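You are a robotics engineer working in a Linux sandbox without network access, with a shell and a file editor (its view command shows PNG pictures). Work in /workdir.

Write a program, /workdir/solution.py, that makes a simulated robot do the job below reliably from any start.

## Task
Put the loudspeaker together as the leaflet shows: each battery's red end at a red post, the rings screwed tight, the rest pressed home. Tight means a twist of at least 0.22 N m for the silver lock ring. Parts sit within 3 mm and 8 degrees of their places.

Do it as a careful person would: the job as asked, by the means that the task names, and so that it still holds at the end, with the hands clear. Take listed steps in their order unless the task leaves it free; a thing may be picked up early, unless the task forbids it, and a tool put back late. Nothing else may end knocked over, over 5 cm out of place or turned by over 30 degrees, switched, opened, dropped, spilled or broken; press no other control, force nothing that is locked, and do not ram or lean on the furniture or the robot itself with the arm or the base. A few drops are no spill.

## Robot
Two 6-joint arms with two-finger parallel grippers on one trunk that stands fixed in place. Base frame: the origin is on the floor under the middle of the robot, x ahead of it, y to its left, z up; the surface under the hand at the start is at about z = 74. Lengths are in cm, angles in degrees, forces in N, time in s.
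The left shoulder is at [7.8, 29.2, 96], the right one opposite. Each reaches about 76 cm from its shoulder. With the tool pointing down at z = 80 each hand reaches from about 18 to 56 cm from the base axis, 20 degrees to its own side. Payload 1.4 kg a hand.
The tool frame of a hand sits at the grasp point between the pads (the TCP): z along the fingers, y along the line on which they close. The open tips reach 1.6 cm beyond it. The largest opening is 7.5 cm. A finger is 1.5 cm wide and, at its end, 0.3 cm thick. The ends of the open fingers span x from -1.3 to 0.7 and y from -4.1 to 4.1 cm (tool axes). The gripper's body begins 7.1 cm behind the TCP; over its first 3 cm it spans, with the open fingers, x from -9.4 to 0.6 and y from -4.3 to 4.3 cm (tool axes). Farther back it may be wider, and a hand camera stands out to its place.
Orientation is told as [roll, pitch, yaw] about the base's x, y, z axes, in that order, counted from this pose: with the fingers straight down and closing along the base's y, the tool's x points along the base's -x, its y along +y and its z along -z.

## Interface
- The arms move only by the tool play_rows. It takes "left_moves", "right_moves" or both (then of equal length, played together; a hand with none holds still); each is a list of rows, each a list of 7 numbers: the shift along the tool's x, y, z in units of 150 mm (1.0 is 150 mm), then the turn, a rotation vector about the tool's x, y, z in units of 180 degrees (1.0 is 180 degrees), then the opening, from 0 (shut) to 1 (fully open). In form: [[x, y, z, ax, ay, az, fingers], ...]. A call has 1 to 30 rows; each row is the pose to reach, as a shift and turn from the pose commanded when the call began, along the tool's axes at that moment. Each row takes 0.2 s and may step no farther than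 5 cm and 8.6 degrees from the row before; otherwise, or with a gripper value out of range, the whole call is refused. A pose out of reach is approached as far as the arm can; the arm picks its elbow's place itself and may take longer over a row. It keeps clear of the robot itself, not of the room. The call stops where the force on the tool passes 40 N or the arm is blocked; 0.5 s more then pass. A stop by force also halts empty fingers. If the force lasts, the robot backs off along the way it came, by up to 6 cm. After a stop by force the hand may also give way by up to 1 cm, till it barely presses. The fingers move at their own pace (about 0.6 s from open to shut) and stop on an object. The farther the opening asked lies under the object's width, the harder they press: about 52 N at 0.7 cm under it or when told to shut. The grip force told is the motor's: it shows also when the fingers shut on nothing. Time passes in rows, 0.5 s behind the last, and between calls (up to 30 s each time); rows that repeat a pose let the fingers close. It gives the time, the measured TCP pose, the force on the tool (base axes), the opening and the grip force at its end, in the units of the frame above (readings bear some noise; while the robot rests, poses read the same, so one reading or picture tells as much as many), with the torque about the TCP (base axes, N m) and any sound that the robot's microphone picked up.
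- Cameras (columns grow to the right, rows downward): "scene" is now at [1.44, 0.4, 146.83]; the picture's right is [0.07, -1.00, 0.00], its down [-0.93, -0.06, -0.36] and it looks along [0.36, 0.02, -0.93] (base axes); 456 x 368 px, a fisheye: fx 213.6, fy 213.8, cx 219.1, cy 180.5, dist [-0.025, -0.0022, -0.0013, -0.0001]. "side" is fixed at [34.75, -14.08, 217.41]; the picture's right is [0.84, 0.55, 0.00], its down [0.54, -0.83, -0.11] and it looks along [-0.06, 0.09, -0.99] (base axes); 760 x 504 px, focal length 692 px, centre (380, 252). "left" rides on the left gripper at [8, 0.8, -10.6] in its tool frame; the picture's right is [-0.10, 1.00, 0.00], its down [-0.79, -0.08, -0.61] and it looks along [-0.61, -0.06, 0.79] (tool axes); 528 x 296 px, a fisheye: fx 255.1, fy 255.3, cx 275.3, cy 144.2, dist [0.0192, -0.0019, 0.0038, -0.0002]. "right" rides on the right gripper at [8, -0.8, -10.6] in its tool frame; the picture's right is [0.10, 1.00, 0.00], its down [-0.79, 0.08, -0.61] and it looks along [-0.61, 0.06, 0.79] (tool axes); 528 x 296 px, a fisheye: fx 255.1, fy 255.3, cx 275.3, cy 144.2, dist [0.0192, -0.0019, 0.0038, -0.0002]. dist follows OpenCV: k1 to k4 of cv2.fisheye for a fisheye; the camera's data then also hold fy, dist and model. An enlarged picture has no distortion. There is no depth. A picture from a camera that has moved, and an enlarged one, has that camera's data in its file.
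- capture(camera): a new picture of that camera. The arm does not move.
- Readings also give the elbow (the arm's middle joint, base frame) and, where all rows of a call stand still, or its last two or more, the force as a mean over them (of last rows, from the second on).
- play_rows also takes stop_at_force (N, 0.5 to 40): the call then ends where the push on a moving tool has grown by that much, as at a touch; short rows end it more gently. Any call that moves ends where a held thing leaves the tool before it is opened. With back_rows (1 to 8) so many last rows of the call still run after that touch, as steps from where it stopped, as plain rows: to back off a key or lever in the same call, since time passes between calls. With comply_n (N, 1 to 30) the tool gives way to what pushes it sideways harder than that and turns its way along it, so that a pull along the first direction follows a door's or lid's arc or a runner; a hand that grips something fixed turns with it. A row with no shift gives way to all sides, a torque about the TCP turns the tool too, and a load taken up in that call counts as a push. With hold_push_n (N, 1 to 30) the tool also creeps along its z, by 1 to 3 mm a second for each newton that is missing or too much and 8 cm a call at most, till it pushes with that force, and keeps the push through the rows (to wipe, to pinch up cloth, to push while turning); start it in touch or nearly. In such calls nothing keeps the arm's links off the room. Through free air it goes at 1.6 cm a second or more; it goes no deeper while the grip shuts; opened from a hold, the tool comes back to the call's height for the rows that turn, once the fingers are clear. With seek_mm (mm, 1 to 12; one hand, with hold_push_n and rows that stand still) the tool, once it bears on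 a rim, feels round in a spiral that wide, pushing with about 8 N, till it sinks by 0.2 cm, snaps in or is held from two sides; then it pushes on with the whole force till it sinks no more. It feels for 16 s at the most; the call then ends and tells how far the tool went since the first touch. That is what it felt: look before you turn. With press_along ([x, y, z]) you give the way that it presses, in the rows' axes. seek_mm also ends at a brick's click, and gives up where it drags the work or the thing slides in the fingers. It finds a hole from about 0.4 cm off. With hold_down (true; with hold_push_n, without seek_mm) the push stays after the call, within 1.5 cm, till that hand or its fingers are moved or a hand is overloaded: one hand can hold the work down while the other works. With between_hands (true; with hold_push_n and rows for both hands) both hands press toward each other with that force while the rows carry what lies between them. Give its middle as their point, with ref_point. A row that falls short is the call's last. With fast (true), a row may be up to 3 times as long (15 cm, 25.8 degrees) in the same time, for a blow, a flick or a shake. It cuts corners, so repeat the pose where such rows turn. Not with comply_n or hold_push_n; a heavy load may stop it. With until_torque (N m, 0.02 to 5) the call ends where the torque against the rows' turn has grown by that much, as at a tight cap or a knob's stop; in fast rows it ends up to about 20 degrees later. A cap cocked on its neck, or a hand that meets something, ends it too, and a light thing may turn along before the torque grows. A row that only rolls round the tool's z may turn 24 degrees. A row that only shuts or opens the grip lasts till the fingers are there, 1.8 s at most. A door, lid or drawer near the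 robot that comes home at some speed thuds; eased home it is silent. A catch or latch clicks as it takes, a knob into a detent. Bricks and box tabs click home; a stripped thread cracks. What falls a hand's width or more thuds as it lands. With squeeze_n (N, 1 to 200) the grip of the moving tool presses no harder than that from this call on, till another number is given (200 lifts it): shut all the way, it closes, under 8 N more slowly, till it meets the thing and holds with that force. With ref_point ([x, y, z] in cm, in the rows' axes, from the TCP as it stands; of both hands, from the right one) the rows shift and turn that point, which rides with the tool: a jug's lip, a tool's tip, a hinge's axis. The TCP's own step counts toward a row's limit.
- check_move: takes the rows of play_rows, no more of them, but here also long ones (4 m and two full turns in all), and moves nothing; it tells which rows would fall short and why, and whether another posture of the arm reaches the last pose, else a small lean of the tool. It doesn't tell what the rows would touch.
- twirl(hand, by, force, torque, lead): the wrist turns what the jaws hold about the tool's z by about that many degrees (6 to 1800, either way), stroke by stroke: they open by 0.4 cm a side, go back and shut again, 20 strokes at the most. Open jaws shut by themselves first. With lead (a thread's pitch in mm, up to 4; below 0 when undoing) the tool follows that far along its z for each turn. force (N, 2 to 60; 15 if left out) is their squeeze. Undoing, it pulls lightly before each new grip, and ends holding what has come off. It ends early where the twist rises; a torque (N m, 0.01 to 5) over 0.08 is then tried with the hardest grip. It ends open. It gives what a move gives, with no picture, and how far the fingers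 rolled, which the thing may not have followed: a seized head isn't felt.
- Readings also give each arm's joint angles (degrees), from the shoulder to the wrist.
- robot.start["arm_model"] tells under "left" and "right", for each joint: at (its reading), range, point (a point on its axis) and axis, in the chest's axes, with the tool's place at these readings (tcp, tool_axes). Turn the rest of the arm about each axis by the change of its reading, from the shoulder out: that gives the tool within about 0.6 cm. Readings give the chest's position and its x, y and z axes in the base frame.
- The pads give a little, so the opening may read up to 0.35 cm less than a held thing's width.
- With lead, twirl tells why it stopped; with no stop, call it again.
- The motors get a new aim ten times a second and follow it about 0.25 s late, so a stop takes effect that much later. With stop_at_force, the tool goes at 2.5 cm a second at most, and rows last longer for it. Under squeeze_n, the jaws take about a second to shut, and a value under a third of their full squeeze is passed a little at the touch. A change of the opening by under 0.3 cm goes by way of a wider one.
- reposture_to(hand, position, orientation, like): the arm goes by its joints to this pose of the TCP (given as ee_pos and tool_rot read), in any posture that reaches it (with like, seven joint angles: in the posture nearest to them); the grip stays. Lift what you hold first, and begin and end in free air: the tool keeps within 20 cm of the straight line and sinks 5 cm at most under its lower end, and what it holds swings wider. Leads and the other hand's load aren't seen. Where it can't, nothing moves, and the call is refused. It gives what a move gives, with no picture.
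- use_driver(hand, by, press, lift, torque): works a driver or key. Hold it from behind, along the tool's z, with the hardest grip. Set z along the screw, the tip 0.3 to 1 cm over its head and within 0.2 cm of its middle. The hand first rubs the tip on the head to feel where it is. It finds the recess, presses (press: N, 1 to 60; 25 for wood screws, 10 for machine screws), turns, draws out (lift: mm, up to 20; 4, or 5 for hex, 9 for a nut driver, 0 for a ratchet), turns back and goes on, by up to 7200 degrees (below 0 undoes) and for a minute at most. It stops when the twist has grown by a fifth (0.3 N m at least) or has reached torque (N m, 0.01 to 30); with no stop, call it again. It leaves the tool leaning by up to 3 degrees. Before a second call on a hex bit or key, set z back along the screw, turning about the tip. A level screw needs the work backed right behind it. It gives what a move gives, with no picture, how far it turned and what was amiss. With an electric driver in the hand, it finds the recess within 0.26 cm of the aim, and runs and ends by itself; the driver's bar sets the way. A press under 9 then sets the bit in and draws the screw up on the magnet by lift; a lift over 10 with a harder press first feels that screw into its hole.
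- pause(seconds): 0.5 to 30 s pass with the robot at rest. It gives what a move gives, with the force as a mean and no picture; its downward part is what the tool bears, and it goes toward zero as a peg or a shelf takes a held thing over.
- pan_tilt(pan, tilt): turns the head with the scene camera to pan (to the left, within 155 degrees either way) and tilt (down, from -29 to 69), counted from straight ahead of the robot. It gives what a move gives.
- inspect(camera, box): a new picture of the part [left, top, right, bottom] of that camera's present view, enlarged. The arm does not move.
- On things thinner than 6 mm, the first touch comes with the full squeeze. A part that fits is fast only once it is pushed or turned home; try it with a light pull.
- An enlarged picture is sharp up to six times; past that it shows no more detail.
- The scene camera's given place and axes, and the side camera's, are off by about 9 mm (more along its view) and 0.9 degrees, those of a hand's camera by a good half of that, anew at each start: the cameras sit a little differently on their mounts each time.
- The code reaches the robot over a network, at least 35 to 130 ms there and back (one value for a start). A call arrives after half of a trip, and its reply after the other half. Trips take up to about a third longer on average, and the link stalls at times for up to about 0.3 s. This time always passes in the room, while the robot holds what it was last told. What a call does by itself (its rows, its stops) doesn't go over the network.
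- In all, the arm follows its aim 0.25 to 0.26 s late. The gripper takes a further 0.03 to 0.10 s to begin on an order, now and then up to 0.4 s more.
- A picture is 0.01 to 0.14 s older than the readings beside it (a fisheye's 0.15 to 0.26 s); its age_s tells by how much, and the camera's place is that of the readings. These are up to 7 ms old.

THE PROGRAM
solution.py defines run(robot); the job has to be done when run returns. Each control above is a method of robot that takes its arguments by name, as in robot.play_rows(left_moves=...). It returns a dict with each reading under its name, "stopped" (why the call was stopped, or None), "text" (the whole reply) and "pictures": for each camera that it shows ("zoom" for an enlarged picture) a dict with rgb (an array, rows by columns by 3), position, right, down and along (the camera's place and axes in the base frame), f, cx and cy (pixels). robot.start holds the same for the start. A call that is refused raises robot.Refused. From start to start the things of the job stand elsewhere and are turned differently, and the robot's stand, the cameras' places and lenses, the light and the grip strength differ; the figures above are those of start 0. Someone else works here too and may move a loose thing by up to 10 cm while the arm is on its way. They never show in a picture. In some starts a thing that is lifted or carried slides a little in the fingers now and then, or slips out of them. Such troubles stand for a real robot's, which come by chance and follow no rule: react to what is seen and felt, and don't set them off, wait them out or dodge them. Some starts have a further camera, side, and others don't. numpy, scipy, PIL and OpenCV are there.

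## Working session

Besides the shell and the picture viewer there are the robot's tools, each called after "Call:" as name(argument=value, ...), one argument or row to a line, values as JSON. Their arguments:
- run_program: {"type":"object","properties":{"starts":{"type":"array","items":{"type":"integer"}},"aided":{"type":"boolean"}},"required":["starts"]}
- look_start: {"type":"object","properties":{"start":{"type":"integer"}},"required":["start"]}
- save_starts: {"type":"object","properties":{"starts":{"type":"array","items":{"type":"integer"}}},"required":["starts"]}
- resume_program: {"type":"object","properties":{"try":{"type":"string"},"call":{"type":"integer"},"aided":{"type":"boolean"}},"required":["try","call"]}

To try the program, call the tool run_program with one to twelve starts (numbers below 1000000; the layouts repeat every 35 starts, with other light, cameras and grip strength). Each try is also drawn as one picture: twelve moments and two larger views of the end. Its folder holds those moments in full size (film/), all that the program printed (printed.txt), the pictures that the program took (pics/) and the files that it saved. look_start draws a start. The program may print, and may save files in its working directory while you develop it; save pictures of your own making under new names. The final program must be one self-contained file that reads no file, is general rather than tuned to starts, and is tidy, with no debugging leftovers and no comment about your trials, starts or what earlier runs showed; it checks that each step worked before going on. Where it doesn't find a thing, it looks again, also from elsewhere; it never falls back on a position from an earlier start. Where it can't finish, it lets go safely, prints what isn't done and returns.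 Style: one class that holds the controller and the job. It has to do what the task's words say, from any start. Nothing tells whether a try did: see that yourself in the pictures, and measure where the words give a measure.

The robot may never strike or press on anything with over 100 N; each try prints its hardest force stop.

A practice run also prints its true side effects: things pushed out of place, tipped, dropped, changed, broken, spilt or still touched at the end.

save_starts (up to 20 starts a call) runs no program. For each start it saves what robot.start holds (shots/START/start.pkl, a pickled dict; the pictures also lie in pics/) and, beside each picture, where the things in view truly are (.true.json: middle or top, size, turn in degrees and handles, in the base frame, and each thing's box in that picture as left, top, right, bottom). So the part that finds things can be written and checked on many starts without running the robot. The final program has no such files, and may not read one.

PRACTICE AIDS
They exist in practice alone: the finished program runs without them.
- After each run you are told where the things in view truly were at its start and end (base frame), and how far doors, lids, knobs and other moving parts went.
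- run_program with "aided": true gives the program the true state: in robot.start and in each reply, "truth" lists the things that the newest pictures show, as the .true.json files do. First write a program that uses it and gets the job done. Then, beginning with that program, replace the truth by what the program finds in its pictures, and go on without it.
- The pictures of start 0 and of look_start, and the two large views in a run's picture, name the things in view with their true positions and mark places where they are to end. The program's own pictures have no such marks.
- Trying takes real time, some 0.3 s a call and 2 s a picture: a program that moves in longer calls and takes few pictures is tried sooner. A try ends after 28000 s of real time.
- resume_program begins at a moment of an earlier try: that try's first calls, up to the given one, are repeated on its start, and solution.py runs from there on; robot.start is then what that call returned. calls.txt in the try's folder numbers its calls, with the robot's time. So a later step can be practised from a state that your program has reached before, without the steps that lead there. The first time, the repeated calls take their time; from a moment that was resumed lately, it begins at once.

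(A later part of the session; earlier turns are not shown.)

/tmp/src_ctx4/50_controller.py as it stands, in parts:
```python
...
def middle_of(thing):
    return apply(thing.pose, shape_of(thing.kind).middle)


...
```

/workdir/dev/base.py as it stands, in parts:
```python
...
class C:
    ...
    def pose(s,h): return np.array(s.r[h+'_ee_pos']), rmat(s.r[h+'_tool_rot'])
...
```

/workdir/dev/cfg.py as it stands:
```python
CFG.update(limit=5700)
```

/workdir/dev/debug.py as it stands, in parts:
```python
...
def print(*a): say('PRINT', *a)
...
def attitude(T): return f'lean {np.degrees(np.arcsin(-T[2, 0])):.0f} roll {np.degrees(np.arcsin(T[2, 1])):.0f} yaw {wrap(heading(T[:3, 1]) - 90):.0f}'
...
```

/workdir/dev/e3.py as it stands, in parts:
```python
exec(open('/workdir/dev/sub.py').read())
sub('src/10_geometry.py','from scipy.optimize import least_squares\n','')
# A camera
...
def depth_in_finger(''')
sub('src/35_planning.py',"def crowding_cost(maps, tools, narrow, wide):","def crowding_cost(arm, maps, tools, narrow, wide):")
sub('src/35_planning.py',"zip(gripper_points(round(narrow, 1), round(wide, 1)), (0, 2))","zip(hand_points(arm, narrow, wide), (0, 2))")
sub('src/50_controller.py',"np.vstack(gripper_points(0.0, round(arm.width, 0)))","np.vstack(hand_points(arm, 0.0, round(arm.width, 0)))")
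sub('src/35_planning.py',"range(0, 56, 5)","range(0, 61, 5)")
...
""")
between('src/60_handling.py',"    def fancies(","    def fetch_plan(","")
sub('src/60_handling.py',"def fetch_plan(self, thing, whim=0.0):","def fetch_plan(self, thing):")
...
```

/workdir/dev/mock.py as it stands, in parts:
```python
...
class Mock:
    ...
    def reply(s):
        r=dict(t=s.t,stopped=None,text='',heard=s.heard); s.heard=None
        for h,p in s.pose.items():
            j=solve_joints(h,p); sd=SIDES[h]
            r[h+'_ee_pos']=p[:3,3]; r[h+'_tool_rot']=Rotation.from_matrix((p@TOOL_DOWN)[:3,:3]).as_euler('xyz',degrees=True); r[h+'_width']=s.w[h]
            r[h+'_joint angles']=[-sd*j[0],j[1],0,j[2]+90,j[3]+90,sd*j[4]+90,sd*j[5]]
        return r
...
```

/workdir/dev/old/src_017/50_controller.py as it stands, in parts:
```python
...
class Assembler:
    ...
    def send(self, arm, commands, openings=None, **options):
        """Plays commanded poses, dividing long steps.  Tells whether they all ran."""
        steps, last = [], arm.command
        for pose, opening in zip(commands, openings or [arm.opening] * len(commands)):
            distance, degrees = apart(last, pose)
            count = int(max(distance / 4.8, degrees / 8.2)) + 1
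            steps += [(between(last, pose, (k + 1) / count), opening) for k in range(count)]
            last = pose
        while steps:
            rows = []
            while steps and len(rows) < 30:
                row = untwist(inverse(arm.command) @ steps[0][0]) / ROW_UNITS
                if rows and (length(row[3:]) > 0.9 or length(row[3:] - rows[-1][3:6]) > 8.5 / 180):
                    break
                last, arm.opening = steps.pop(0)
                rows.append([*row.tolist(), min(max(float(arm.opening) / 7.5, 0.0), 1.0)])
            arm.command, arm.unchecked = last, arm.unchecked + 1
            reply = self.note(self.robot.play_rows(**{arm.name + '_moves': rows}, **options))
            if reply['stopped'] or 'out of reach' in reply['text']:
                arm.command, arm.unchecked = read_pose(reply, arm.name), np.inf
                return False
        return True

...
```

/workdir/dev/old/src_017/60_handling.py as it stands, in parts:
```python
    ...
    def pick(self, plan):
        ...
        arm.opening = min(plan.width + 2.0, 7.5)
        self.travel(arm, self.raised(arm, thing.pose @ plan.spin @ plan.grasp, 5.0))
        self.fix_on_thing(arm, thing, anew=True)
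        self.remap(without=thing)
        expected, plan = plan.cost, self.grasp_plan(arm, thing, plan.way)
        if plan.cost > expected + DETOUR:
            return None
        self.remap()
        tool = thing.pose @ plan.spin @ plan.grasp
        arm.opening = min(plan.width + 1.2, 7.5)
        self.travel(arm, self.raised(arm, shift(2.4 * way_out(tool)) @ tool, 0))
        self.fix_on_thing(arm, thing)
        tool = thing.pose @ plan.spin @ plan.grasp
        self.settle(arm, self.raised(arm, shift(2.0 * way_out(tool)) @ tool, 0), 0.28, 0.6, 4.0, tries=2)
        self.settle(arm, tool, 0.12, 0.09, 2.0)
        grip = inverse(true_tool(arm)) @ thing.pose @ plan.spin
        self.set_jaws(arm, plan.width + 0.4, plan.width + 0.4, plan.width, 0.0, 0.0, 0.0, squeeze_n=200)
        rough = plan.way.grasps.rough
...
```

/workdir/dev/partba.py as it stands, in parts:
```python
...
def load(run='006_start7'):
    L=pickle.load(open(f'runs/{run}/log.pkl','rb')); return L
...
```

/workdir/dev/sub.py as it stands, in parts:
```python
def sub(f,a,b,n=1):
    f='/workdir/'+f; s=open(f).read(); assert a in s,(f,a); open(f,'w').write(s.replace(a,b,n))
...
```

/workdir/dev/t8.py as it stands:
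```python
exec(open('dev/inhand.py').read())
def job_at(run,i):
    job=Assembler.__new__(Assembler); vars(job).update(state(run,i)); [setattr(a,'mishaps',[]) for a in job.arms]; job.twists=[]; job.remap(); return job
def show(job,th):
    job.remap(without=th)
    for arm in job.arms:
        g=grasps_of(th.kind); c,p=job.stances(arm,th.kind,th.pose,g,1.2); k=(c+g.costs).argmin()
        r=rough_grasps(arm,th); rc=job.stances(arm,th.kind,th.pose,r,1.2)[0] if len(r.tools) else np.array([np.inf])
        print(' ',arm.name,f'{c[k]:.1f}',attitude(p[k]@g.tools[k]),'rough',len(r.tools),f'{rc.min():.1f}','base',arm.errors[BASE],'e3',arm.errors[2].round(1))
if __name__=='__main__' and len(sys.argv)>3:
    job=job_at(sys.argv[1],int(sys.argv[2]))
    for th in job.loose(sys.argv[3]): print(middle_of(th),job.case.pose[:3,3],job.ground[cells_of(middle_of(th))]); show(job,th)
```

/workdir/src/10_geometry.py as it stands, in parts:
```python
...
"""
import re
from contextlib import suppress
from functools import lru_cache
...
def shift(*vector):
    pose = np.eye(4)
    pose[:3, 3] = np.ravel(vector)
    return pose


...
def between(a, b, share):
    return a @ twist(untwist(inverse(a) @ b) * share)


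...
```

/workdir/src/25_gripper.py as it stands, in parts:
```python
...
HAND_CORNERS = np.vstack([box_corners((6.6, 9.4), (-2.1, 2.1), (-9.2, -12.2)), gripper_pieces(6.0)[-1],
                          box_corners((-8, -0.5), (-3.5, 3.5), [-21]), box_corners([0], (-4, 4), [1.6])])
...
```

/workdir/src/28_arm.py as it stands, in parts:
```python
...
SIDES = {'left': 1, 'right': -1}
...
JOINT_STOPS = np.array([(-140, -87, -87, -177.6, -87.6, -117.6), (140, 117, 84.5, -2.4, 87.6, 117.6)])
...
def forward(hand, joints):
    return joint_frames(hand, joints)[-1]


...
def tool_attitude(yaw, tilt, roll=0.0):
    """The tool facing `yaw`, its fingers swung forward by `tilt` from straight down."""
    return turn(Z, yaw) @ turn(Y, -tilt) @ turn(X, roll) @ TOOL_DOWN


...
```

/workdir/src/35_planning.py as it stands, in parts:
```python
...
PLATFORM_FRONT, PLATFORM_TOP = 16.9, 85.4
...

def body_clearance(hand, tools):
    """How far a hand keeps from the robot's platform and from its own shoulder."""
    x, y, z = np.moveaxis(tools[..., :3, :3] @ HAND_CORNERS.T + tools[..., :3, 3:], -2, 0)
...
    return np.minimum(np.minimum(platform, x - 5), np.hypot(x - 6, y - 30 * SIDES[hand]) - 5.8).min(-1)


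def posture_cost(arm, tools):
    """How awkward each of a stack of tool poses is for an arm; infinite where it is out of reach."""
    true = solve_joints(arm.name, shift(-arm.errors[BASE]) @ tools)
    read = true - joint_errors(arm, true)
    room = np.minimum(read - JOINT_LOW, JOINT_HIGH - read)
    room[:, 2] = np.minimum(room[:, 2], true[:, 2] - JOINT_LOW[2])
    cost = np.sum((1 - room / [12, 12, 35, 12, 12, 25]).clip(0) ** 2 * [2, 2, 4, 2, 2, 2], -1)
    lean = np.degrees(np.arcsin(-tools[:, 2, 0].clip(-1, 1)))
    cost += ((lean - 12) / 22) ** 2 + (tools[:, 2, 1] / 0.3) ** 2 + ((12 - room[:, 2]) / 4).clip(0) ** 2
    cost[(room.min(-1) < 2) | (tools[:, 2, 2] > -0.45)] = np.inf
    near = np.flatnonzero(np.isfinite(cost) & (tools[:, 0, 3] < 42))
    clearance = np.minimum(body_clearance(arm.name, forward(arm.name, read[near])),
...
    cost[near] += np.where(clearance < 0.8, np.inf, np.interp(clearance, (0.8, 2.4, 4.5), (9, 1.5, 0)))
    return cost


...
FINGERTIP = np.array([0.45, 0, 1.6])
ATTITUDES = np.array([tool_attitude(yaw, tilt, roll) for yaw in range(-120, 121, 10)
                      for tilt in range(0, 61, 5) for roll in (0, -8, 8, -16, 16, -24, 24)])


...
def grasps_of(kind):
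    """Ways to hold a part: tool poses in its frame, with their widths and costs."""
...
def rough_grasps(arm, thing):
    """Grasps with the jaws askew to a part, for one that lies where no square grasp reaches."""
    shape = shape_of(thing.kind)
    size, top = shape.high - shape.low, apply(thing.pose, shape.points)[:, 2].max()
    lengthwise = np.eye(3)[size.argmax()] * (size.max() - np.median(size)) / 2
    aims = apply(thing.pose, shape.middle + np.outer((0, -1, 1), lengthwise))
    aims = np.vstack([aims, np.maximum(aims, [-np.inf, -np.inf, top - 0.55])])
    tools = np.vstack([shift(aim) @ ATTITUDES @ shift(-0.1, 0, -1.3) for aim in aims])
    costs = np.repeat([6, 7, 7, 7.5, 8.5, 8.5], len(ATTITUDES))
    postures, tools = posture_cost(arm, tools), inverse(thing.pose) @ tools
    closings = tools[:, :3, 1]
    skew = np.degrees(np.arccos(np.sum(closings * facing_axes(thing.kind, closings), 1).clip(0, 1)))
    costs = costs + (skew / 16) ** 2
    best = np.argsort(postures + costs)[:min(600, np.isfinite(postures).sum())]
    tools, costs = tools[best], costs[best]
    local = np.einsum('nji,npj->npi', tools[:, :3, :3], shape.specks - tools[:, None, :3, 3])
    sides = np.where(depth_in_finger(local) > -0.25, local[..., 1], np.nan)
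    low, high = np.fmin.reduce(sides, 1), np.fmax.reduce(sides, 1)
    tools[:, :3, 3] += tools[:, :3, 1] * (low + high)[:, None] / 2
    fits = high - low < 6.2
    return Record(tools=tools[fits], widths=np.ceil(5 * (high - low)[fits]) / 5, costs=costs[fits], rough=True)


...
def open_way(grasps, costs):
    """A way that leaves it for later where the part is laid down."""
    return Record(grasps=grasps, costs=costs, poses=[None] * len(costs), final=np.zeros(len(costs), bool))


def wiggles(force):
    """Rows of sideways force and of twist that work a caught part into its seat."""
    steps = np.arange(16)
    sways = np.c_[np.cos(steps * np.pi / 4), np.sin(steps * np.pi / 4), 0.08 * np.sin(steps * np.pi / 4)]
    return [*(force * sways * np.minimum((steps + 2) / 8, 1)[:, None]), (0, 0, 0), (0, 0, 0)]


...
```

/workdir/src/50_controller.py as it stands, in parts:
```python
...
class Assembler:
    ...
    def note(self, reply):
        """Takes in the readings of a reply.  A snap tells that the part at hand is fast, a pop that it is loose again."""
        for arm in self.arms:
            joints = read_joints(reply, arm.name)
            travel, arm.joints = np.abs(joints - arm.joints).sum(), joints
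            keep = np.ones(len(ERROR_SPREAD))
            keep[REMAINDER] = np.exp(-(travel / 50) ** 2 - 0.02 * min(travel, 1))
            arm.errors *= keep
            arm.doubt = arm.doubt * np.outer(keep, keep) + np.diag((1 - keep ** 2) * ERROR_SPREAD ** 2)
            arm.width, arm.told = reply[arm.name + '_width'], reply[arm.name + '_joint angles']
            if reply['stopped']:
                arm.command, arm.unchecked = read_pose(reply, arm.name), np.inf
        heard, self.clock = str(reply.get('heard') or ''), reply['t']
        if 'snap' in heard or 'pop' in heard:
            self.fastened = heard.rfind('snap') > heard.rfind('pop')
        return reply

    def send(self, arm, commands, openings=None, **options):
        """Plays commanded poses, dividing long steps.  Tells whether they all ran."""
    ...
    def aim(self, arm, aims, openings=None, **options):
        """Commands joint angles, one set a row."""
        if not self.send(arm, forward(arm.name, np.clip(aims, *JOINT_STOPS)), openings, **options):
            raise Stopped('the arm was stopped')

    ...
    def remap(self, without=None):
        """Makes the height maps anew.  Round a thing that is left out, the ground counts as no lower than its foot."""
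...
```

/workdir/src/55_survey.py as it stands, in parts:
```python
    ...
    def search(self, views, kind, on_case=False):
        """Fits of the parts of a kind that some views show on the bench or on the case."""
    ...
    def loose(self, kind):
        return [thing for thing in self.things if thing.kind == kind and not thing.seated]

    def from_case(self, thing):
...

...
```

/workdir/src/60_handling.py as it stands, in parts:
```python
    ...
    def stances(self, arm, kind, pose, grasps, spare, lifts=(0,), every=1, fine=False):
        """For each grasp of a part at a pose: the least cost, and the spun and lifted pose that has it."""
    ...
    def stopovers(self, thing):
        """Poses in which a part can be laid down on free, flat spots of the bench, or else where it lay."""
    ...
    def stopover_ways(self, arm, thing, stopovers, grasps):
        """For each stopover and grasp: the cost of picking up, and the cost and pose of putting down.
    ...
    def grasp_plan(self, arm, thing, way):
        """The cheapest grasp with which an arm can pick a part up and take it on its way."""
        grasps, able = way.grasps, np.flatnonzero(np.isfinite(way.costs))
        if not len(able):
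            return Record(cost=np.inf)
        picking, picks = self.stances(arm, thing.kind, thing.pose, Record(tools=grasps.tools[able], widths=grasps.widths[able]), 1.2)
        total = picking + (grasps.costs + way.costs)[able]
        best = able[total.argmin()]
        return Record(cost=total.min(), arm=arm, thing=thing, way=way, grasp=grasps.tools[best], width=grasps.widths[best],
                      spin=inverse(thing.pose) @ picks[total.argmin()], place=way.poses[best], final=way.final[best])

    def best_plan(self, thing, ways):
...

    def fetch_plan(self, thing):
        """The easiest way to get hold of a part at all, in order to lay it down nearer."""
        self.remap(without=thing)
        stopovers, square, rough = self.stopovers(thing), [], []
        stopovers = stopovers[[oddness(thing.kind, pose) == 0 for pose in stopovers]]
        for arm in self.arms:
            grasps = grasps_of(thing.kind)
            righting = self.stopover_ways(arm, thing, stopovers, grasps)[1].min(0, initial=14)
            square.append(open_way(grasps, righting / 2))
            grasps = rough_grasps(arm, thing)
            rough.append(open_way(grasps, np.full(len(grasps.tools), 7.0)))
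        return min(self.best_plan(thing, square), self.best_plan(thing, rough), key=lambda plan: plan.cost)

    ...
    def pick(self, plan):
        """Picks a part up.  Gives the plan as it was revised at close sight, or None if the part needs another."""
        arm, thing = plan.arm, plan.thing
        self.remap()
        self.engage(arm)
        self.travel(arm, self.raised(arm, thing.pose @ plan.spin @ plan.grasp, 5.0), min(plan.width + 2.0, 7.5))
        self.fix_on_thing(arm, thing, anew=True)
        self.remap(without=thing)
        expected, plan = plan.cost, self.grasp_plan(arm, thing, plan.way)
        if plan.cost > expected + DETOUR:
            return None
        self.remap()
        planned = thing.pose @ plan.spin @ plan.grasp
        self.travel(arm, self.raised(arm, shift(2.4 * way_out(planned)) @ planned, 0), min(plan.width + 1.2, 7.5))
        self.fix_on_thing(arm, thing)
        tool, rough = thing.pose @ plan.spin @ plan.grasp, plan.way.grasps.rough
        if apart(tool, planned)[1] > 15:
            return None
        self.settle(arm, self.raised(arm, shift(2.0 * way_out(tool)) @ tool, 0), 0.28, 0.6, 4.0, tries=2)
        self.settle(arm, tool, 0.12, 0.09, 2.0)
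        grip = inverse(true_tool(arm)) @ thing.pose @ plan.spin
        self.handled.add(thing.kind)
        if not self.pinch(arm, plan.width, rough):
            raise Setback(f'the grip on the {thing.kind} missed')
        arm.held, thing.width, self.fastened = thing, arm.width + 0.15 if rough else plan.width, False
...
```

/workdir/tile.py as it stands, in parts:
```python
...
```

```bash
cd /workdir && python3 - <<'E'
exec(open('dev/sub.py').read())
sub('src/50_controller.py',"""re.search(rf'out of reach[^(]* {len(rows)} \\(', reply['text']):""","""'out of reach' in reply['text']:""")
sub('src/10_geometry.py',"import re\n","")
between('src/35_planning.py',"def body_clearance","def posture_cost",'''def body_clearances(hand, tools):
    """How far a hand keeps from the robot's platform, its trunk and its own shoulder."""
    x, y, z = np.moveaxis(tools[..., :3, :3] @ HAND_CORNERS.T + tools[..., :3, 3:], -2, 0)
    platform = np.maximum(x - PLATFORM_FRONT, z - PLATFORM_TOP - 0.6)
    return np.array([platform, x - 5, np.hypot(x - 6, y - 30 * SIDES[hand]) - 6.5]).min(-1)


''')
sub('src/35_planning.py',"""    clearance = np.minimum(body_clearance(arm.name, forward(arm.name, read[near])),
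                           body_clearance(arm.name, tools[near]) + 1)
""","""    clearance = np.minimum(body_clearances(arm.name, forward(arm.name, read[near])),
                           body_clearances(arm.name, tools[near]) + 1).min(0)
""")
sub('src/50_controller.py','''        """Commands joint angles, one set a row."""
        if not self.send(arm, forward(arm.name, np.clip(aims, *JOINT_STOPS)), openings, **options):
''','''        """Commands joint angles, one set a row, short of the joints' stops and of the robot's platform."""
        commands = forward(arm.name, np.clip(aims, *JOINT_STOPS))
        commands[:, 0, 3] += (0.25 - body_clearances(arm.name, commands)[0]).clip(0, 2)
        if not self.send(arm, commands, openings, **options):
''')
sub('src/35_planning.py','''ATTITUDES = np.array([tool_attitude(yaw, tilt, roll) for yaw in range(-120, 121, 10)
                      for tilt in range(0, 61, 5) for roll in (0, -8, 8, -16, 16, -24, 24)])
''','''ATTITUDES, ODD_ATTITUDES = (np.array([tool_attitude(yaw, tilt, roll) for yaw in yaws for tilt in range(least_tilt, 61, 5)
                                      for roll in (0, -8, 8, -16, 16, -24, 24)])
                            for yaws, least_tilt in ((range(-120, 121, 10), 0), (range(-180, 180, 10), -40)))
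''')
sub('src/35_planning.py',"shift(aim) @ ATTITUDES @","shift(aim) @ ODD_ATTITUDES @")
sub('src/35_planning.py',"len(ATTITUDES))","len(ODD_ATTITUDES))")
sub('src/35_planning.py',"min(600, np","min(3000, np")
sub('src/60_handling.py','''        picking, picks = self.stances(arm, thing.kind, thing.pose, Record(tools=grasps.tools[able], widths=grasps.widths[able]), 1.2)
''','''        some = Record(tools=grasps.tools[able], widths=grasps.widths[able])
        picking, picks = self.stances(arm, thing.kind, thing.pose, some, 1.2, every=36 if grasps.rough else 1)
''')
sub('src/60_handling.py','''        stopovers, square, rough = self.stopovers(thing), [], []
''','''        stopovers, grasps = self.stopovers(thing), grasps_of(thing.kind)
''')
between('src/60_handling.py','''        for arm in self.arms:
            grasps = grasps_of(thing.kind)
            righting''','''        return min(self.best_plan(thing, square)''','''        square = [open_way(grasps, self.stopover_ways(arm, thing, stopovers, grasps)[1].min(0, initial=14) / 2)
                  for arm in self.arms]
        rough = [rough_way(arm, thing) for arm in self.arms]
''')
sub('src/35_planning.py','''def wiggles(''','''def rough_way(arm, thing):
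    grasps = rough_grasps(arm, thing)
    return open_way(grasps, np.full(len(grasps.tools), 7.0))


def wiggles(''')
sub('src/60_handling.py','''        expected, plan = plan.cost, self.grasp_plan(arm, thing, plan.way)
''','''        expected, rough = plan.cost, plan.way.grasps.rough
        plan = self.grasp_plan(arm, thing, rough_way(arm, thing) if rough else plan.way)
''')
sub('src/60_handling.py','''        tool, rough = thing.pose @ plan.spin @ plan.grasp, plan.way.grasps.rough
''','''        tool = thing.pose @ plan.spin @ plan.grasp
''')
E
cat > dev/t25.py <<'E'
exec(open('dev/t8.py').read().split("if __name__")[0])
print(body_clearances('left',forward('left',np.array([[5.2,-32.4,51.8,-49.8,1.8,-.8]]))).T)
for run in sys.argv[1:]:
    job=job_at(run,0); out=[]
    for th in job.things:
        if th.seated: continue
        m=middle_of(th)
        if m[0]>29 and np.hypot(m[0]-6,30-abs(m[1]))<56: continue
        t=time.time(); job.remap(without=th); g=grasps_of(th.kind)
        sq=min((job.stances(arm,th.kind,th.pose,g,1.2)[0]).min() for arm in job.arms)
        if sq>7:
            t=time.time(); p=job.best_plan(th,[rough_way(a,th) for a in job.arms])
            out.append(f'{th.kind} {m[:2].round(0)} sq {sq:.0f} rough {p.cost-7:.0f} '+(attitude(th.pose@p.spin@p.grasp) if p.cost<999 else '')+f' {time.time()-t:.0f}s')
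    print(run,int(run.split('start')[1])%35,' | '.join(out),flush=True)
E
./mk.sh dev/debug.py dev/cfg.py; export OMP_NUM_THREADS=1 OPENBLAS_NUM_THREADS=1; (python3 dev/t25.py $(ls runs | grep 021_ | head -9) > /tmp/a.txt &  python3 dev/t25.py $(ls runs | grep 021_ | tail -3) 019_start{6,10,15,17,18,19} > /tmp/b.txt; wait); cat /tmp/a.txt /tmp/b.txt
```

```text
[[9.97 7.78 0.76]]
021_start36 1 
021_start37 2 
021_start38 3 tweeter [74. 27.] sq inf rough inf  0s
021_start39 4 
021_start40 5 
021_start42 7 grille [22. 25.] sq 9 rough 14 lean -25 roll 0 yaw 0 0s | grille [ 22. -19.] sq 7 rough 12 lean -20 roll 0 yaw 0 0s
021_start43 8 
021_start44 9 
021_start47 12 battery [22. -4.] sq 12 rough 17 lean 40 roll -12 yaw -150 1s | battery [23. 12.] sq 9 rough 12 lean 10 roll -24 yaw -74 1s
[[9.97 7.78 0.76]]
021_start48 13 
021_start49 14 
021_start51 16 tweeter [24. -7.] sq 7 rough 17 lean -20 roll 0 yaw 10 0s
019_start6 6 
019_start10 10 
019_start15 15 grille [ 23. -26.] sq 13 rough inf  0s
019_start17 17 tweeter [21. 12.] sq 8 rough 17 lean 40 roll 12 yaw 150 0s
019_start18 18 
019_start19 19 
```

```bash
cd /workdir && cat > dev/t26.py <<'E'
exec(open('dev/t8.py').read().split("if __name__")[0])
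for run in '021_start38','019_start3':
    job=job_at(run,0)
    for th in job.loose('tweeter'):
        print(run,middle_of(th),th.pose[:3,2],job.case.pose[:3,3],job.from_case(th)); show(job,th)
E
export OMP_NUM_THREADS=1 OPENBLAS_NUM_THREADS=1; python3 dev/t26.py; grep -n "search_bench\|choose\|pick\|PRINT" runs/021_start38/log.txt | head -8 | cut -c1-250; python3 - <<'E'
import json,glob,numpy as np
for s in range(20):
    T={}
    for f in glob.glob(f'shots/{s}/pics/*.true.json'):
        d=json.load(open(f))
        for t in (d if isinstance(d,list) else d.get('things',[])): T[t['name']]=t
    out=[]
    for n,t in T.items():
        c=t.get('centre') or t.get('middle')
        if c and any(k in n for k in 'batter board baffle woofer ring grille tweeter tube knob bumper'.split()):
            r=np.hypot(c[0]-6,30-abs(c[1]))
            if r>58 or c[0]<23.5: out.append(f'{n} {c[:2]} r{r:.0f}')
    print(s,out)
E
```

```text
021_start38 [ 39.14 -10.09  74.95] [-0. -0.  1.] [62.98 -0.7  75.1 ] [-23.75  -9.59  -0.15]
  left 0.6 lean 18 roll 0 yaw -20 rough 3000 0.5 base [-2.33 -1.33 -0.13] e3 -0.2
  right 0.6 lean 12 roll 0 yaw 20 rough 3000 0.5 base [-0.49 -1.1  -0.02] e3 -0.1
021_start38 [73.69 27.2  74.95] [0.01 0.   1.  ] [62.98 -0.7  75.1 ] [10.48 27.99 -0.15]
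  left inf lean 1 roll -0 yaw 0 rough 636 inf base [-2.33 -1.33 -0.13] e3 -0.2
  right inf lean 1 roll -0 yaw 0 rough 0 inf base [-0.49 -1.1  -0.02] e3 -0.1
019_start3 [ 37.85 -10.72  74.96] [ 0.01 -0.    1.  ] [61.64 -1.38 75.1 ] [-23.68  -9.6   -0.14]
  left 0.7 lean 17 roll -0 yaw -20 rough 3000 0.6 base [-2.62 -0.19 -0.24] e3 -0.6
  right 0.6 lean 11 roll -0 yaw -10 rough 3000 0.6 base [-1.73 -1.44 -0.04] e3 -0.1
019_start3 [72.48 26.56 74.96] [0.01 0.01 1.  ] [61.64 -1.38 75.1 ] [10.54 28.05 -0.14]
  left 8.7 lean 54 roll -0 yaw 11 rough 840 9.9 base [-2.62 -0.19 -0.24] e3 -0.6
  right inf lean 0 roll -0 yaw 1 rough 0 inf base [-1.73 -1.44 -0.04] e3 -0.1
2:[11 10s] search_bench missing [] 
17:[44 125s] pick X
18:[44 125s] PRINT Setback: the grip on the tube missed.
20:[53 135s] search_bench missing [] WRONG tube [1.3 -11.5 1.3] d 23.9 tilt 80/180
23:[53 135s] choose left cost 21.3 w 1.8 final from [-18.1 12.1 0.9] tilt 89 pick lean 19 roll -2 yaw -14 place lean 16 roll 30 yaw -90 cpu 2
25:[55 161s] pick None
26:[55 161s] choose left cost 40.2 w 6.5 STOPOVER from [-18.5 11.9 0.6] tilt 87 pick lean 4 roll 3 yaw -103 place lean 8 roll 0 yaw -60 cpu 48
32:[65 215s] pick left cost 21.5 w 1.8 final from [-18.7 11.8 0.8] tilt 90 pick lean 18 roll -1 yaw -14 place lean 16 roll 30 yaw -90
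0 []
1 ['copper tweeter [66.3, -3.6] r66', 'white bass tube [69.6, -2.6] r69']
2 []
3 ['silver lock ring [70.7, -25.0] r65', 'orange bumper [69.5, -8.6] r67', 'white bass tube [69.0, 8.0] r67']
4 ['woofer [66.8, -24.8] r61', 'orange bumper [66.4, -13.1] r63']
5 ['woofer [22.7, -15.4] r22', 'yellow knob [22.6, -31.7] r17']
6 []
7 ['round grille [19.8, -20.4] r17', 'orange bumper [23.1, -28.3] r17']
8 ['round grille [64.3, -4.1] r64']
9 ['white bass tube [62.4, 15.4] r58', 'yellow knob [61.8, 0.8] r63']
10 ['copper tweeter [63.0, 4.0] r63']
11 ['silver lock ring [64.6, -21.6] r59', 'orange bumper [64.6, -7.0] r63']
12 ['purple battery [21.8, -3.4] r31']
13 ['woofer [71.7, 20.7] r66']
14 ['copper tweeter [64.0, -12.6] r61', 'orange bumper [68.3, -25.0] r63']
15 ['round grille [23.3, -27.2] r18']
16 ['purple battery [23.1, -10.8] r26', 'copper tweeter [23.2, 0.5] r34']
17 []
18 ['orange bumper [65.9, -16.3] r61', 'white bass tube [66.7, 20.4] r61']
19 ['woofer [62.9, -18.5] r58', 'white bass tube [65.9, 19.7] r61']
```

```bash
cd /workdir && sed -n 1,34p runs/021_start38/log.txt | cut -c1-220; grep -h "ROUGH" runs/021_*/log.txt runs/019_*/log.txt | grep "] pick" | cut -c1-200; grep -c "grip on the .* missed" runs/021_*/log.txt
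```

```text
[8 10s] find_case #1 sup 0.84 m 0.83/4 [62.98 -0.7 75.1] yaw -0.5 gains [0.95 0.92 0.91]
[11 10s] search_bench missing [] 
[13 44s] calibrate_mount #2 sup 0.97 m 0.94/3 left [9.03 0.53 -11.36]
[15 49s] fix_on_kit #3 sup 0.81 m 0.78/5 left jump [-0.27 -2.01 1.11 -3. -4.54 1.05]
[17 55s] fix_on_kit #4 sup 0.81 m 0.78/5 left jump [-0.31 0.32 -0.18 0.61 -0.27 0.27]
[19 59s] fix_on_kit #5 sup 0.81 m 0.71/5 left jump [0.2 0.12 1.1 -0.59 -1.73 0.02]
[20 66s] calibrate left [0.78 -0.19 -0.12 -4.39 0.42 0.22 0. -0.42 -0.09 -0.65 0.79 -0.08 -2.44 -1.49 -0.12] gains [1.03 0.94 0.9]
[22 67s] calibrate_mount #6 sup 0.95 m 0.93/3 right [8.96 -0.74 -10.43]
[24 72s] fix_on_kit #7 sup 0.74 m 0.72/11 right jump [0.36 -0.46 0.44 3.2 -2.11 -2.65]
[26 78s] fix_on_kit #8 sup 0.75 m 0.74/11 right jump [0.11 -0.05 -0.15 0.16 -0.47 -0.33]
[28 83s] fix_on_kit #9 sup 0.74 m 0.73/11 right jump [-0. -0.09 0.09 0.06 0.51 -0.05]
[29 90s] calibrate right [-0.22 -0.05 -0.1 -2.25 0.28 -3.26 0. -0.02 -0.04 0.18 0.17 0.08 -0.49 -1.1 -0.02] gains [1.14 1.06 1.]
[31 100s] fix_on_thing #10 sup 0.67 m 0.65/26 tube change [-0.67 0.74 -0.1 -0.39 -0.99 0.87] tilt 0 T [-0.38 -0.45 -0.45] tilt 0 yaw 127.0
[33 104s] fix_on_thing #11 sup 0.66 m 0.63/26 tube change [-0.34 -0.23 -0.88 -7.72 3.41 4.68] tilt 9 T [0.12 -0.33 -1.14] tilt 0 yaw 127.0
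[35 110s] settle 1 err [0.02 0.16 -0.16 -0.16 -0.1 0.2]
[42 120s] settle 6 err [0.32 -0.04 -0.28 -0.2 -1.45 0.13]
[44 125s] pick X
[44 125s] PRINT Setback: the grip on the tube missed.
[48 130s] renew_command left after 22 moved [-0.12 -0.98 0.77 2.05 -0.02 0.]
[53 135s] search_bench missing [] WRONG tube [1.3 -11.5 1.3] d 23.9 tilt 80/180
[53 135s] survey tube [array([1.3, -11.5, 1.3])] cpu 18
[53 135s] ===== STEP 0 battery real 572 cpu 131
[53 135s] choose left cost 21.3 w 1.8 final from [-18.1 12.1 0.9] tilt 89 pick lean 19 roll -2 yaw -14 place lean 16 roll 30 yaw -90 cpu 2
[55 161s] fix_on_thing #12 sup 0.89 m 0.81/18 battery change [0.52 -0.4 0.26 4.16 -1.67 -1.54] tilt 87 T [0.43 0.23 0.28] tilt 0 yaw -13.0
[55 161s] pick None
[55 161s] choose left cost 40.2 w 6.5 STOPOVER from [-18.5 11.9 0.6] tilt 87 pick lean 4 roll 3 yaw -103 place lean 8 roll 0 yaw -60 cpu 48
[57 197s] fix_on_thing #13 sup 0.74 m 0.74/27 battery change [-0.18 -0.17 -0.16 4.52 -15.09 0.17] tilt 92 T [0.6 0.34 0.1] tilt 0 yaw -13.0
[59 206s] fix_on_thing #14 sup 0.67 m 0.64/8 battery change [0.07 0.3 -0.1 -0.54 -1.7 -0.86] tilt 90 T [0.6 0.31 0.09] tilt 0 yaw -13.0
[60 208s] settle 1 err [-0.09 -0.08 0.1 0.35 2. -1.19]
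[61 210s] settle 0 err [-0.09 -0.04 -0.03 0.09 0.18 -0.53]
[65 215s] fix_in_hand #15 sup 0.77 m 0.77/1 battery w 1.69 change [-0.03 -0. -0.01 0.06 -0.96 0.37]
[65 215s] pick left cost 21.5 w 1.8 final from [-18.7 11.8 0.8] tilt 90 pick lean 18 roll -1 yaw -14 place lean 16 roll 30 yaw -90
[67 221s] fix_on_kit #16 sup 0.80 m 0.75/1 left jump [0.2 0.12 -0.3 -0.23 0.32 1.09]
[67 221s] observe #17 sup 0.81 m 0.81/1 OFF [-0.22 0.59 1.99 0.04 1. 1.48] T [-0.3 0.68 2.] tilt 29 yaw -89.0
[45 149s] pick left cost 23.4 w 2.0 STOPOVER ROUGH from [-24.2 7.4 -0.2] tilt 89 pick lean 2 roll -24 yaw -70 place False
[847 1459s] pick left cost 20.3 w 3.2 STOPOVER ROUGH from [11.3 25.9 0.5] tilt 0 pick lean 45 roll -11 yaw 28 place False
[42 147s] pick left cost 30.4 w 2.0 STOPOVER ROUGH from [-25.5 -8.7 -0.2] tilt 89 pick lean 40 roll -10 yaw -134 place False
[1044 2017s] pick right cost 22.3 w 3.2 STOPOVER ROUGH from [11.2 -13.8 -0.3] tilt 90 pick lean 45 roll -1 yaw 30 place False
[40 139s] pick right cost 18.8 w 1.8 STOPOVER ROUGH from [-18. -8.6 0.9] tilt 91 pick lean 13 roll 17 yaw 86 place False
runs/021_start36/log.txt:2
runs/021_start37/log.txt:0
runs/021_start38/log.txt:1
runs/021_start39/log.txt:0
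runs/021_start40/log.txt:0
runs/021_start42/log.txt:0
runs/021_start43/log.txt:0
runs/021_start44/log.txt:0
runs/021_start47/log.txt:1
runs/021_start48/log.txt:0
runs/021_start49/log.txt:0
runs/021_start51/log.txt:2
```

```bash
cd /workdir && python3 tile.py v.png 2 600 runs/021_start38/f010.jpg runs/021_start38/f011.jpg; for s in 36 47 51; do grep -B7 "grip on the .* missed" runs/021_start$s/log.txt | cut -c1-200; echo; done
```

```text
[1017 1816s] PRINT Setback: the grille has not snapped in.
[1022 1827s] choose left cost 25.5 w 4.7 final from [0.1 -7. 5.8] tilt 1 pick lean 48 roll -1 yaw 10 place lean 48 roll 0 yaw 0 cpu 3
[1024 1835s] fix_on_thing #285 sup 0.92 m 0.92/2 grille change [0.11 -0.2 0.11 -0.65 0.57 0.14] tilt 0 T [-0.07 0.02 0.11] tilt 180 yaw -57.0
[1026 1838s] fix_on_thing #286 sup 0.87 m 0.86/2 grille change [-0.14 0.15 0.02 -0.07 0.06 0.05] tilt 0 T [-0.08 0.01 0.1] tilt 180 yaw -57.0
[1027 1840s] settle 0 err [-0.25 -0.01 -0.18 0.45 0.43 -0.28]
[1030 1844s] settle 2 err [-0.06 0.02 -0.08 -0.72 0.71 -0.53]
[1032 1847s] pick X
[1032 1847s] PRINT Setback: the grip on the grille missed.
--
[1070 1904s] PRINT Setback: the grille has not snapped in.
[1075 1915s] choose right cost 27.3 w 4.7 final from [0.1 -7.1 5.9] tilt 0 pick lean 30 roll 0 yaw 51 place lean 30 roll 0 yaw 40 cpu 3
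[1077 1923s] fix_on_thing #295 sup 0.83 m 0.83/31 grille change [-0.05 -0.08 0.27 34.65 -0.19 59.99] tilt 0 T [-0.14 -0.04 0.12] tilt 180 yaw -57.0
[1079 1928s] fix_on_thing #296 sup 0.82 m 0.80/2 grille change [-0.07 0.28 -0.03 0.02 0.1 -0.25] tilt 0 T [-0.12 -0.07 0.12] tilt 180 yaw -57.0
[1081 1931s] settle 2 err [0.09 -0.13 -0.26 -0.02 0.5 -0.08]
[1086 1939s] settle 4 err [-0.01 -0.08 -0.12 0.35 0.76 0.05]
[1088 1942s] pick X
[1088 1942s] PRINT Setback: the grip on the grille missed.

[147 398s] choose right cost 21.3 w 1.8 STOPOVER ROUGH from [-0.6 7. 2.] tilt 92 pick lean 15 roll -15 yaw 96 place False cpu 53
[149 435s] fix_on_thing #39 sup 0.92 m 0.85/17 battery change [0.47 -0.61 0.25 18.34 3.65 -2.87] tilt 91 T [-0.01 0.01 -0.63] tilt 66 yaw -89.0
[151 440s] fix_on_thing #40 sup 0.88 m 0.79/2 battery change [0.06 0.4 0.38 -0.24 -0.11 -0.08] tilt 91 T [-0. -0.03 -0.59] tilt 66 yaw -89.0
[153 444s] settle 2 err [0.1 -0.09 0. -0.38 -0.23 0.08]
[155 447s] settle 1 err [0.01 0.06 0.07 -0.05 -0.31 0.01]
[157 450s]  !! stopped in row 3 (right hand): the held thing left the tool; the commanded pose is now the measured one
[159 453s] pick X
[159 453s] PRINT Setback: the grip on the battery missed.

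[515 993s] pick None
[515 993s] choose right cost 29.5 w 4.7 final from [-23.3 -11.9 0.4] tilt 20 pick lean -10 roll -2 yaw -54 place lean -30 roll 0 yaw -61 cpu 4
[518 1012s] fix_on_thing #150 sup 0.63 m 0.61/31 grille change [0.3 0.15 0.13 -0.05 0.1 -0.13] tilt 20 T [0.24 0.11 -0.33] tilt 17 yaw 78.0
[520 1016s] fix_on_thing #151 sup 0.55 m 0.55/7 grille change [-0.11 0.03 -0.04 0.01 -0.04 0.02] tilt 20 T [0.22 0.13 -0.33] tilt 17 yaw 78.0
[521 1018s] settle 1 err [0.09 -0.07 0.08 0.29 -0.31 0.06]
[524 1022s] settle 2 err [0.03 -0.02 0.01 -0.17 -0.36 -0.3]
[526 1030s] pick X
[526 1030s] PRINT Setback: the grip on the grille missed.
--
[668 1288s] choose right cost 8.2 w 4.7 final from [0.1 -7.2 6.1] tilt 8 pick lean -0 roll -5 yaw 87 place lean 6 roll 0 yaw 109 cpu 0
[670 1293s] fix_on_thing #181 sup 0.65 m 0.62/43 grille change [0.6 -0.25 0.03 -5.02 -15.86 4.96] tilt 10 T [-0.13 0.4 -0.15] tilt 10 yaw -99.0
[672 1300s] fix_on_thing #182 sup 0.51 m 0.50/8 grille change [0.09 0.11 0.16 0.33 0.13 0.28] tilt 10 T [-0.12 0.4 -0.13] tilt 10 yaw -99.0
[672 1300s] settle 0 err [0.13 0.14 0.6 0.05 0.09 0.27]
[678 1309s] settle 5 err [-0.06 -0.09 0.06 -0.11 -0.64 0.29]
[679 1312s]  !! stopped in row 4 (right hand): the held thing left the tool; the commanded pose is now the measured one
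[681 1318s] pick X
[681 1318s] PRINT Setback: the grip on the grille missed.
```

View /workdir/v.png

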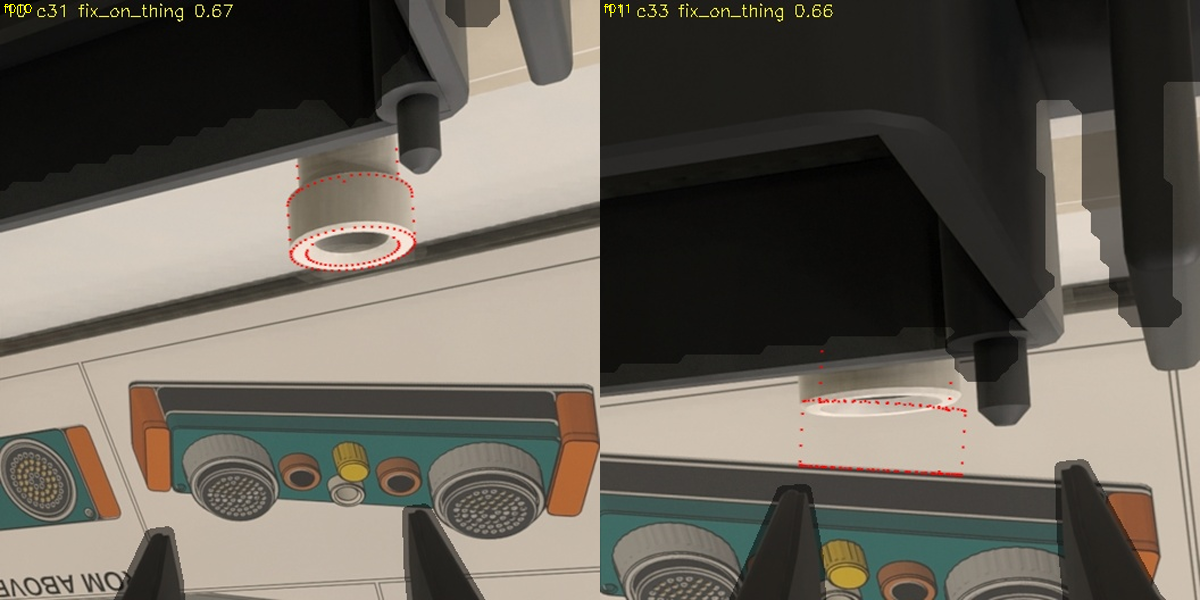

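```bash
cd /workdir && sed -n '/^def fit_pose/,/^def edge_maps/p' src/20_vision.py; sed -n '/^def best_fit/,/^def zz/p' src/20_vision.py | head -30; python3 - <<'E'
import glob,re,numpy as np
for d in sorted(glob.glob('runs/021_*')):
    L=open(d+'/log.txt').read().split('\n'); L=[l for l in L if 'renew' not in l]
    for i,l in enumerate(L[:-1]):
        if 'fix_on_thing' in l and 'settle' in L[i+1] and 'change' in l:
            c=np.array(l.split('change [')[1].split(']')[0].split(),float)
            if np.linalg.norm(c[:3])>.55 or float(l.split('sup ')[1].split()[0])<.5: print(d[-2:],L[i-1][L[i-1].find('#'):][:26],'|',l[l.find('#'):][:150], '|', [x for x in L[i:i+8] if 'fix_in_hand' in x or 'pick' in x][0][24:100])
E
```

```text
def fit_pose(view, edges_at, pose, spread, reach=0.15, pivot=(0, 0, 0), prior=None):
    """Moves a model till its edges lie on the picture's.

    `edges_at(eye)` gives the edge samples in the model's frame, `spread` the covariance of `prior`
    (shifts and turns about `pivot`, in the view's outer axes) and `reach` how far `pose` may be off.
    The result tells the pose, the share of the edges that were found and the information matrix.
    """
    prior = pose if prior is None else prior
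    stiffness = np.linalg.inv(spread)
    scale = view.f / length(apply(pose, pivot) - view.pose[:3, 3])
    result = Record(pose=pose, support=0.0, merit=0.0, share=0.0, length=0.0, information=0 * stiffness)
    reaches = np.geomspace(max(reach * scale, 2.0), 1.0, 4)
    for reach in np.r_[reaches, 1.0]:
        image = contrast_image(view, max(0.7, reach / 4))
        points, tangents, weights, changes = edges_at(apply(inverse(pose), view.pose[:3, 3]))
        for _ in range(3):
            edges = apply(pose, points), tangents @ pose[:3, :3].T, weights, changes
            keep, pixels, normals, lengths = project_edges(view, edges)
            if keep.sum() < 12:
                return result
            offset, contrast = nearest_edges(image, pixels, normals, changes[keep], reach)
            spots, centre = edges[0][keep], apply(pose, pivot)
            local = apply(inverse(view.pose), spots)
            pull = np.c_[normals, -np.sum(normals * local[:, :2], 1) / local[:, 2]] * view.f / local[:, 2:]
            pull = pull @ view.pose[:3, :3].T
            jacobian = np.c_[pull, np.cross(spots - centre, pull)]
            strength = contrast ** 2 / (contrast ** 2 + 0.04 ** 2)
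            drift = motion_between(pivot, prior, pose)
            step = np.zeros(6)
            for _ in range(4):
                agree = 1 / (1 + ((offset - jacobian @ step) / (0.7 * reach)) ** 2)
                weighted = jacobian.T * (lengths * strength * agree ** 2 * 3 / reach ** 2)
                step = np.linalg.solve(weighted @ jacobian + stiffness, weighted @ offset - stiffness @ drift)
            pose = motion_about(centre, step) @ pose
    support = float(strength / (1 + (offset / 1.5) ** 4) @ lengths / lengths.sum())
    return Record(pose=pose, support=support, merit=support - 0.05 * np.log(1 + drift @ stiffness @ drift / 6),
                  share=float(lengths.sum() / weights.sum()), length=float(lengths.sum()), information=weighted @ jacobian)


def best_fit(view, edges_at, starts, spread, reach, pivot, prior, enough=0.8):
    """The best fit from several starts; while it is not good enough, it is jogged and tried again."""
    fit = max((fit_pose(view, edges_at, start, spread, reach, pivot, prior) for start in starts), key=lambda fit: fit.merit)
    for jog in np.random.default_rng(0).normal(size=(6, 6)):
        if 0.35 < fit.support < enough:
            start = motion_about(apply(fit.pose, pivot), jog * np.minimum(np.sqrt(np.diag(spread)), JOG)) @ fit.pose
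            fit = max(fit, fit_pose(view, edges_at, start, spread, reach, pivot, prior), key=lambda fit: fit.merit)
    return fit


def look_at(view, point, radius, step):
    """The view turned to face `point` and resampled to `step` cm a pixel there."""
    line = point - view.pose[:3, 3]
    pose = placed(swing(view.pose[:3, 2], line) @ view.pose, view.pose[:3, 3])
    half = int(radius / step)
    patch = make_view(np.zeros((2 * half + 1,) * 2 + (3,)), length(line) / step, (half, half), pose)
    grid = np.stack(np.meshgrid(*[np.arange(2 * half + 1)] * 2), -1)
    pixels = project(view, pose[:3, 3] + 10 * sight_lines(patch, grid))
    patch.image = sample(cv2.GaussianBlur(view.image, (0, 0), max(0.3, 0.4 * view.f / patch.f)), pixels)
    patch.usable = sample(view.usable, pixels, 0)
    return patch


def edge_maps(patch):
def best_fit(view, edges_at, starts, spread, reach, pivot, prior, enough=0.8):
    """The best fit from several starts; while it is not good enough, it is jogged and tried again."""
    fit = max((fit_pose(view, edges_at, start, spread, reach, pivot, prior) for start in starts), key=lambda fit: fit.merit)
    for jog in np.random.default_rng(0).normal(size=(6, 6)):
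        if 0.35 < fit.support < enough:
            start = motion_about(apply(fit.pose, pivot), jog * np.minimum(np.sqrt(np.diag(spread)), JOG)) @ fit.pose
            fit = max(fit, fit_pose(view, edges_at, start, spread, reach, pivot, prior), key=lambda fit: fit.merit)
    return fit


def look_at(view, point, radius, step):
    """The view turned to face `point` and resampled to `step` cm a pixel there."""
    line = point - view.pose[:3, 3]
    pose = placed(swing(view.pose[:3, 2], line) @ view.pose, view.pose[:3, 3])
    half = int(radius / step)
    patch = make_view(np.zeros((2 * half + 1,) * 2 + (3,)), length(line) / step, (half, half), pose)
    grid = np.stack(np.meshgrid(*[np.arange(2 * half + 1)] * 2), -1)
    pixels = project(view, pose[:3, 3] + 10 * sight_lines(patch, grid))
    patch.image = sample(cv2.GaussianBlur(view.image, (0, 0), max(0.3, 0.4 * view.f / patch.f)), pixels)
    patch.usable = sample(view.usable, pixels, 0)
    return patch


def edge_maps(patch):
    """How strongly each pixel looks like an edge: for eight lines of the normal, then for 16 ways to the light."""
    image = contrast_image(patch, 0.7)
    dx, dy = (cv2.Sobel(image, cv2.CV_32F, k, 1 - k) / 8 for k in (1, 0))
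    maps = np.empty((3, 8) + image.shape[:2], np.float32)
    for k, bearing in enumerate(np.arange(8, dtype=np.float32) * np.pi / 8):
        across = dx * np.cos(bearing) + dy * np.sin(bearing)
38 #10 sup 0.67 m 0.65/26 tub | #11 sup 0.66 m 0.63/26 tube change [-0.34 -0.23 -0.88 -7.72 3.41 4.68] tilt 9 T [0.12 -0.33 -1.14] tilt 0 yaw 127.0 | 
42 #218 sup 0.67 m 0.66/37 gr | #219 sup 0.47 m 0.46/26 grille change [-0. 0.05 -0.01 -0.42 -0.14 0.04] tilt 21 T [0.18 0.16 0.04] tilt 19 yaw 135.0 | #220 sup 0.62 m 0.62/11 grille w 4.6 change [0.06 -0.02 -0.1 0.07 -1.39 0.32
43 #122 sup 0.50 m 0.50/40 ri | #123 sup 0.47 m 0.46/8 ring change [0.17 0.13 -0.23 0.09 -0.06 -0.07] tilt 2 T [0.05 -0.16 0.51] tilt 11 yaw 180.0 | 124 sup 0.65 m 0.63/11 ring w 5.52 change [-0.13 0.01 -0.17 -2.76 -9.94 2.78
47 #39 sup 0.92 m 0.85/17 bat | #40 sup 0.88 m 0.79/2 battery change [0.06 0.4 0.38 -0.24 -0.11 -0.08] tilt 91 T [-0. -0.03 -0.59] tilt 66 yaw -89.0 | 
51 #152 sup 0.64 m 0.63/43 gr | #153 sup 0.49 m 0.47/8 grille change [0.22 0.02 -0.08 -0.18 0. 0.17] tilt 17 T [0.09 0.19 -0.03] tilt 15 yaw 80.0 | #154 sup 0.76 m 0.75/1 grille w 4.6 change [0.11 -0.02 -0.1 -0.89 0.78 0.54]
```

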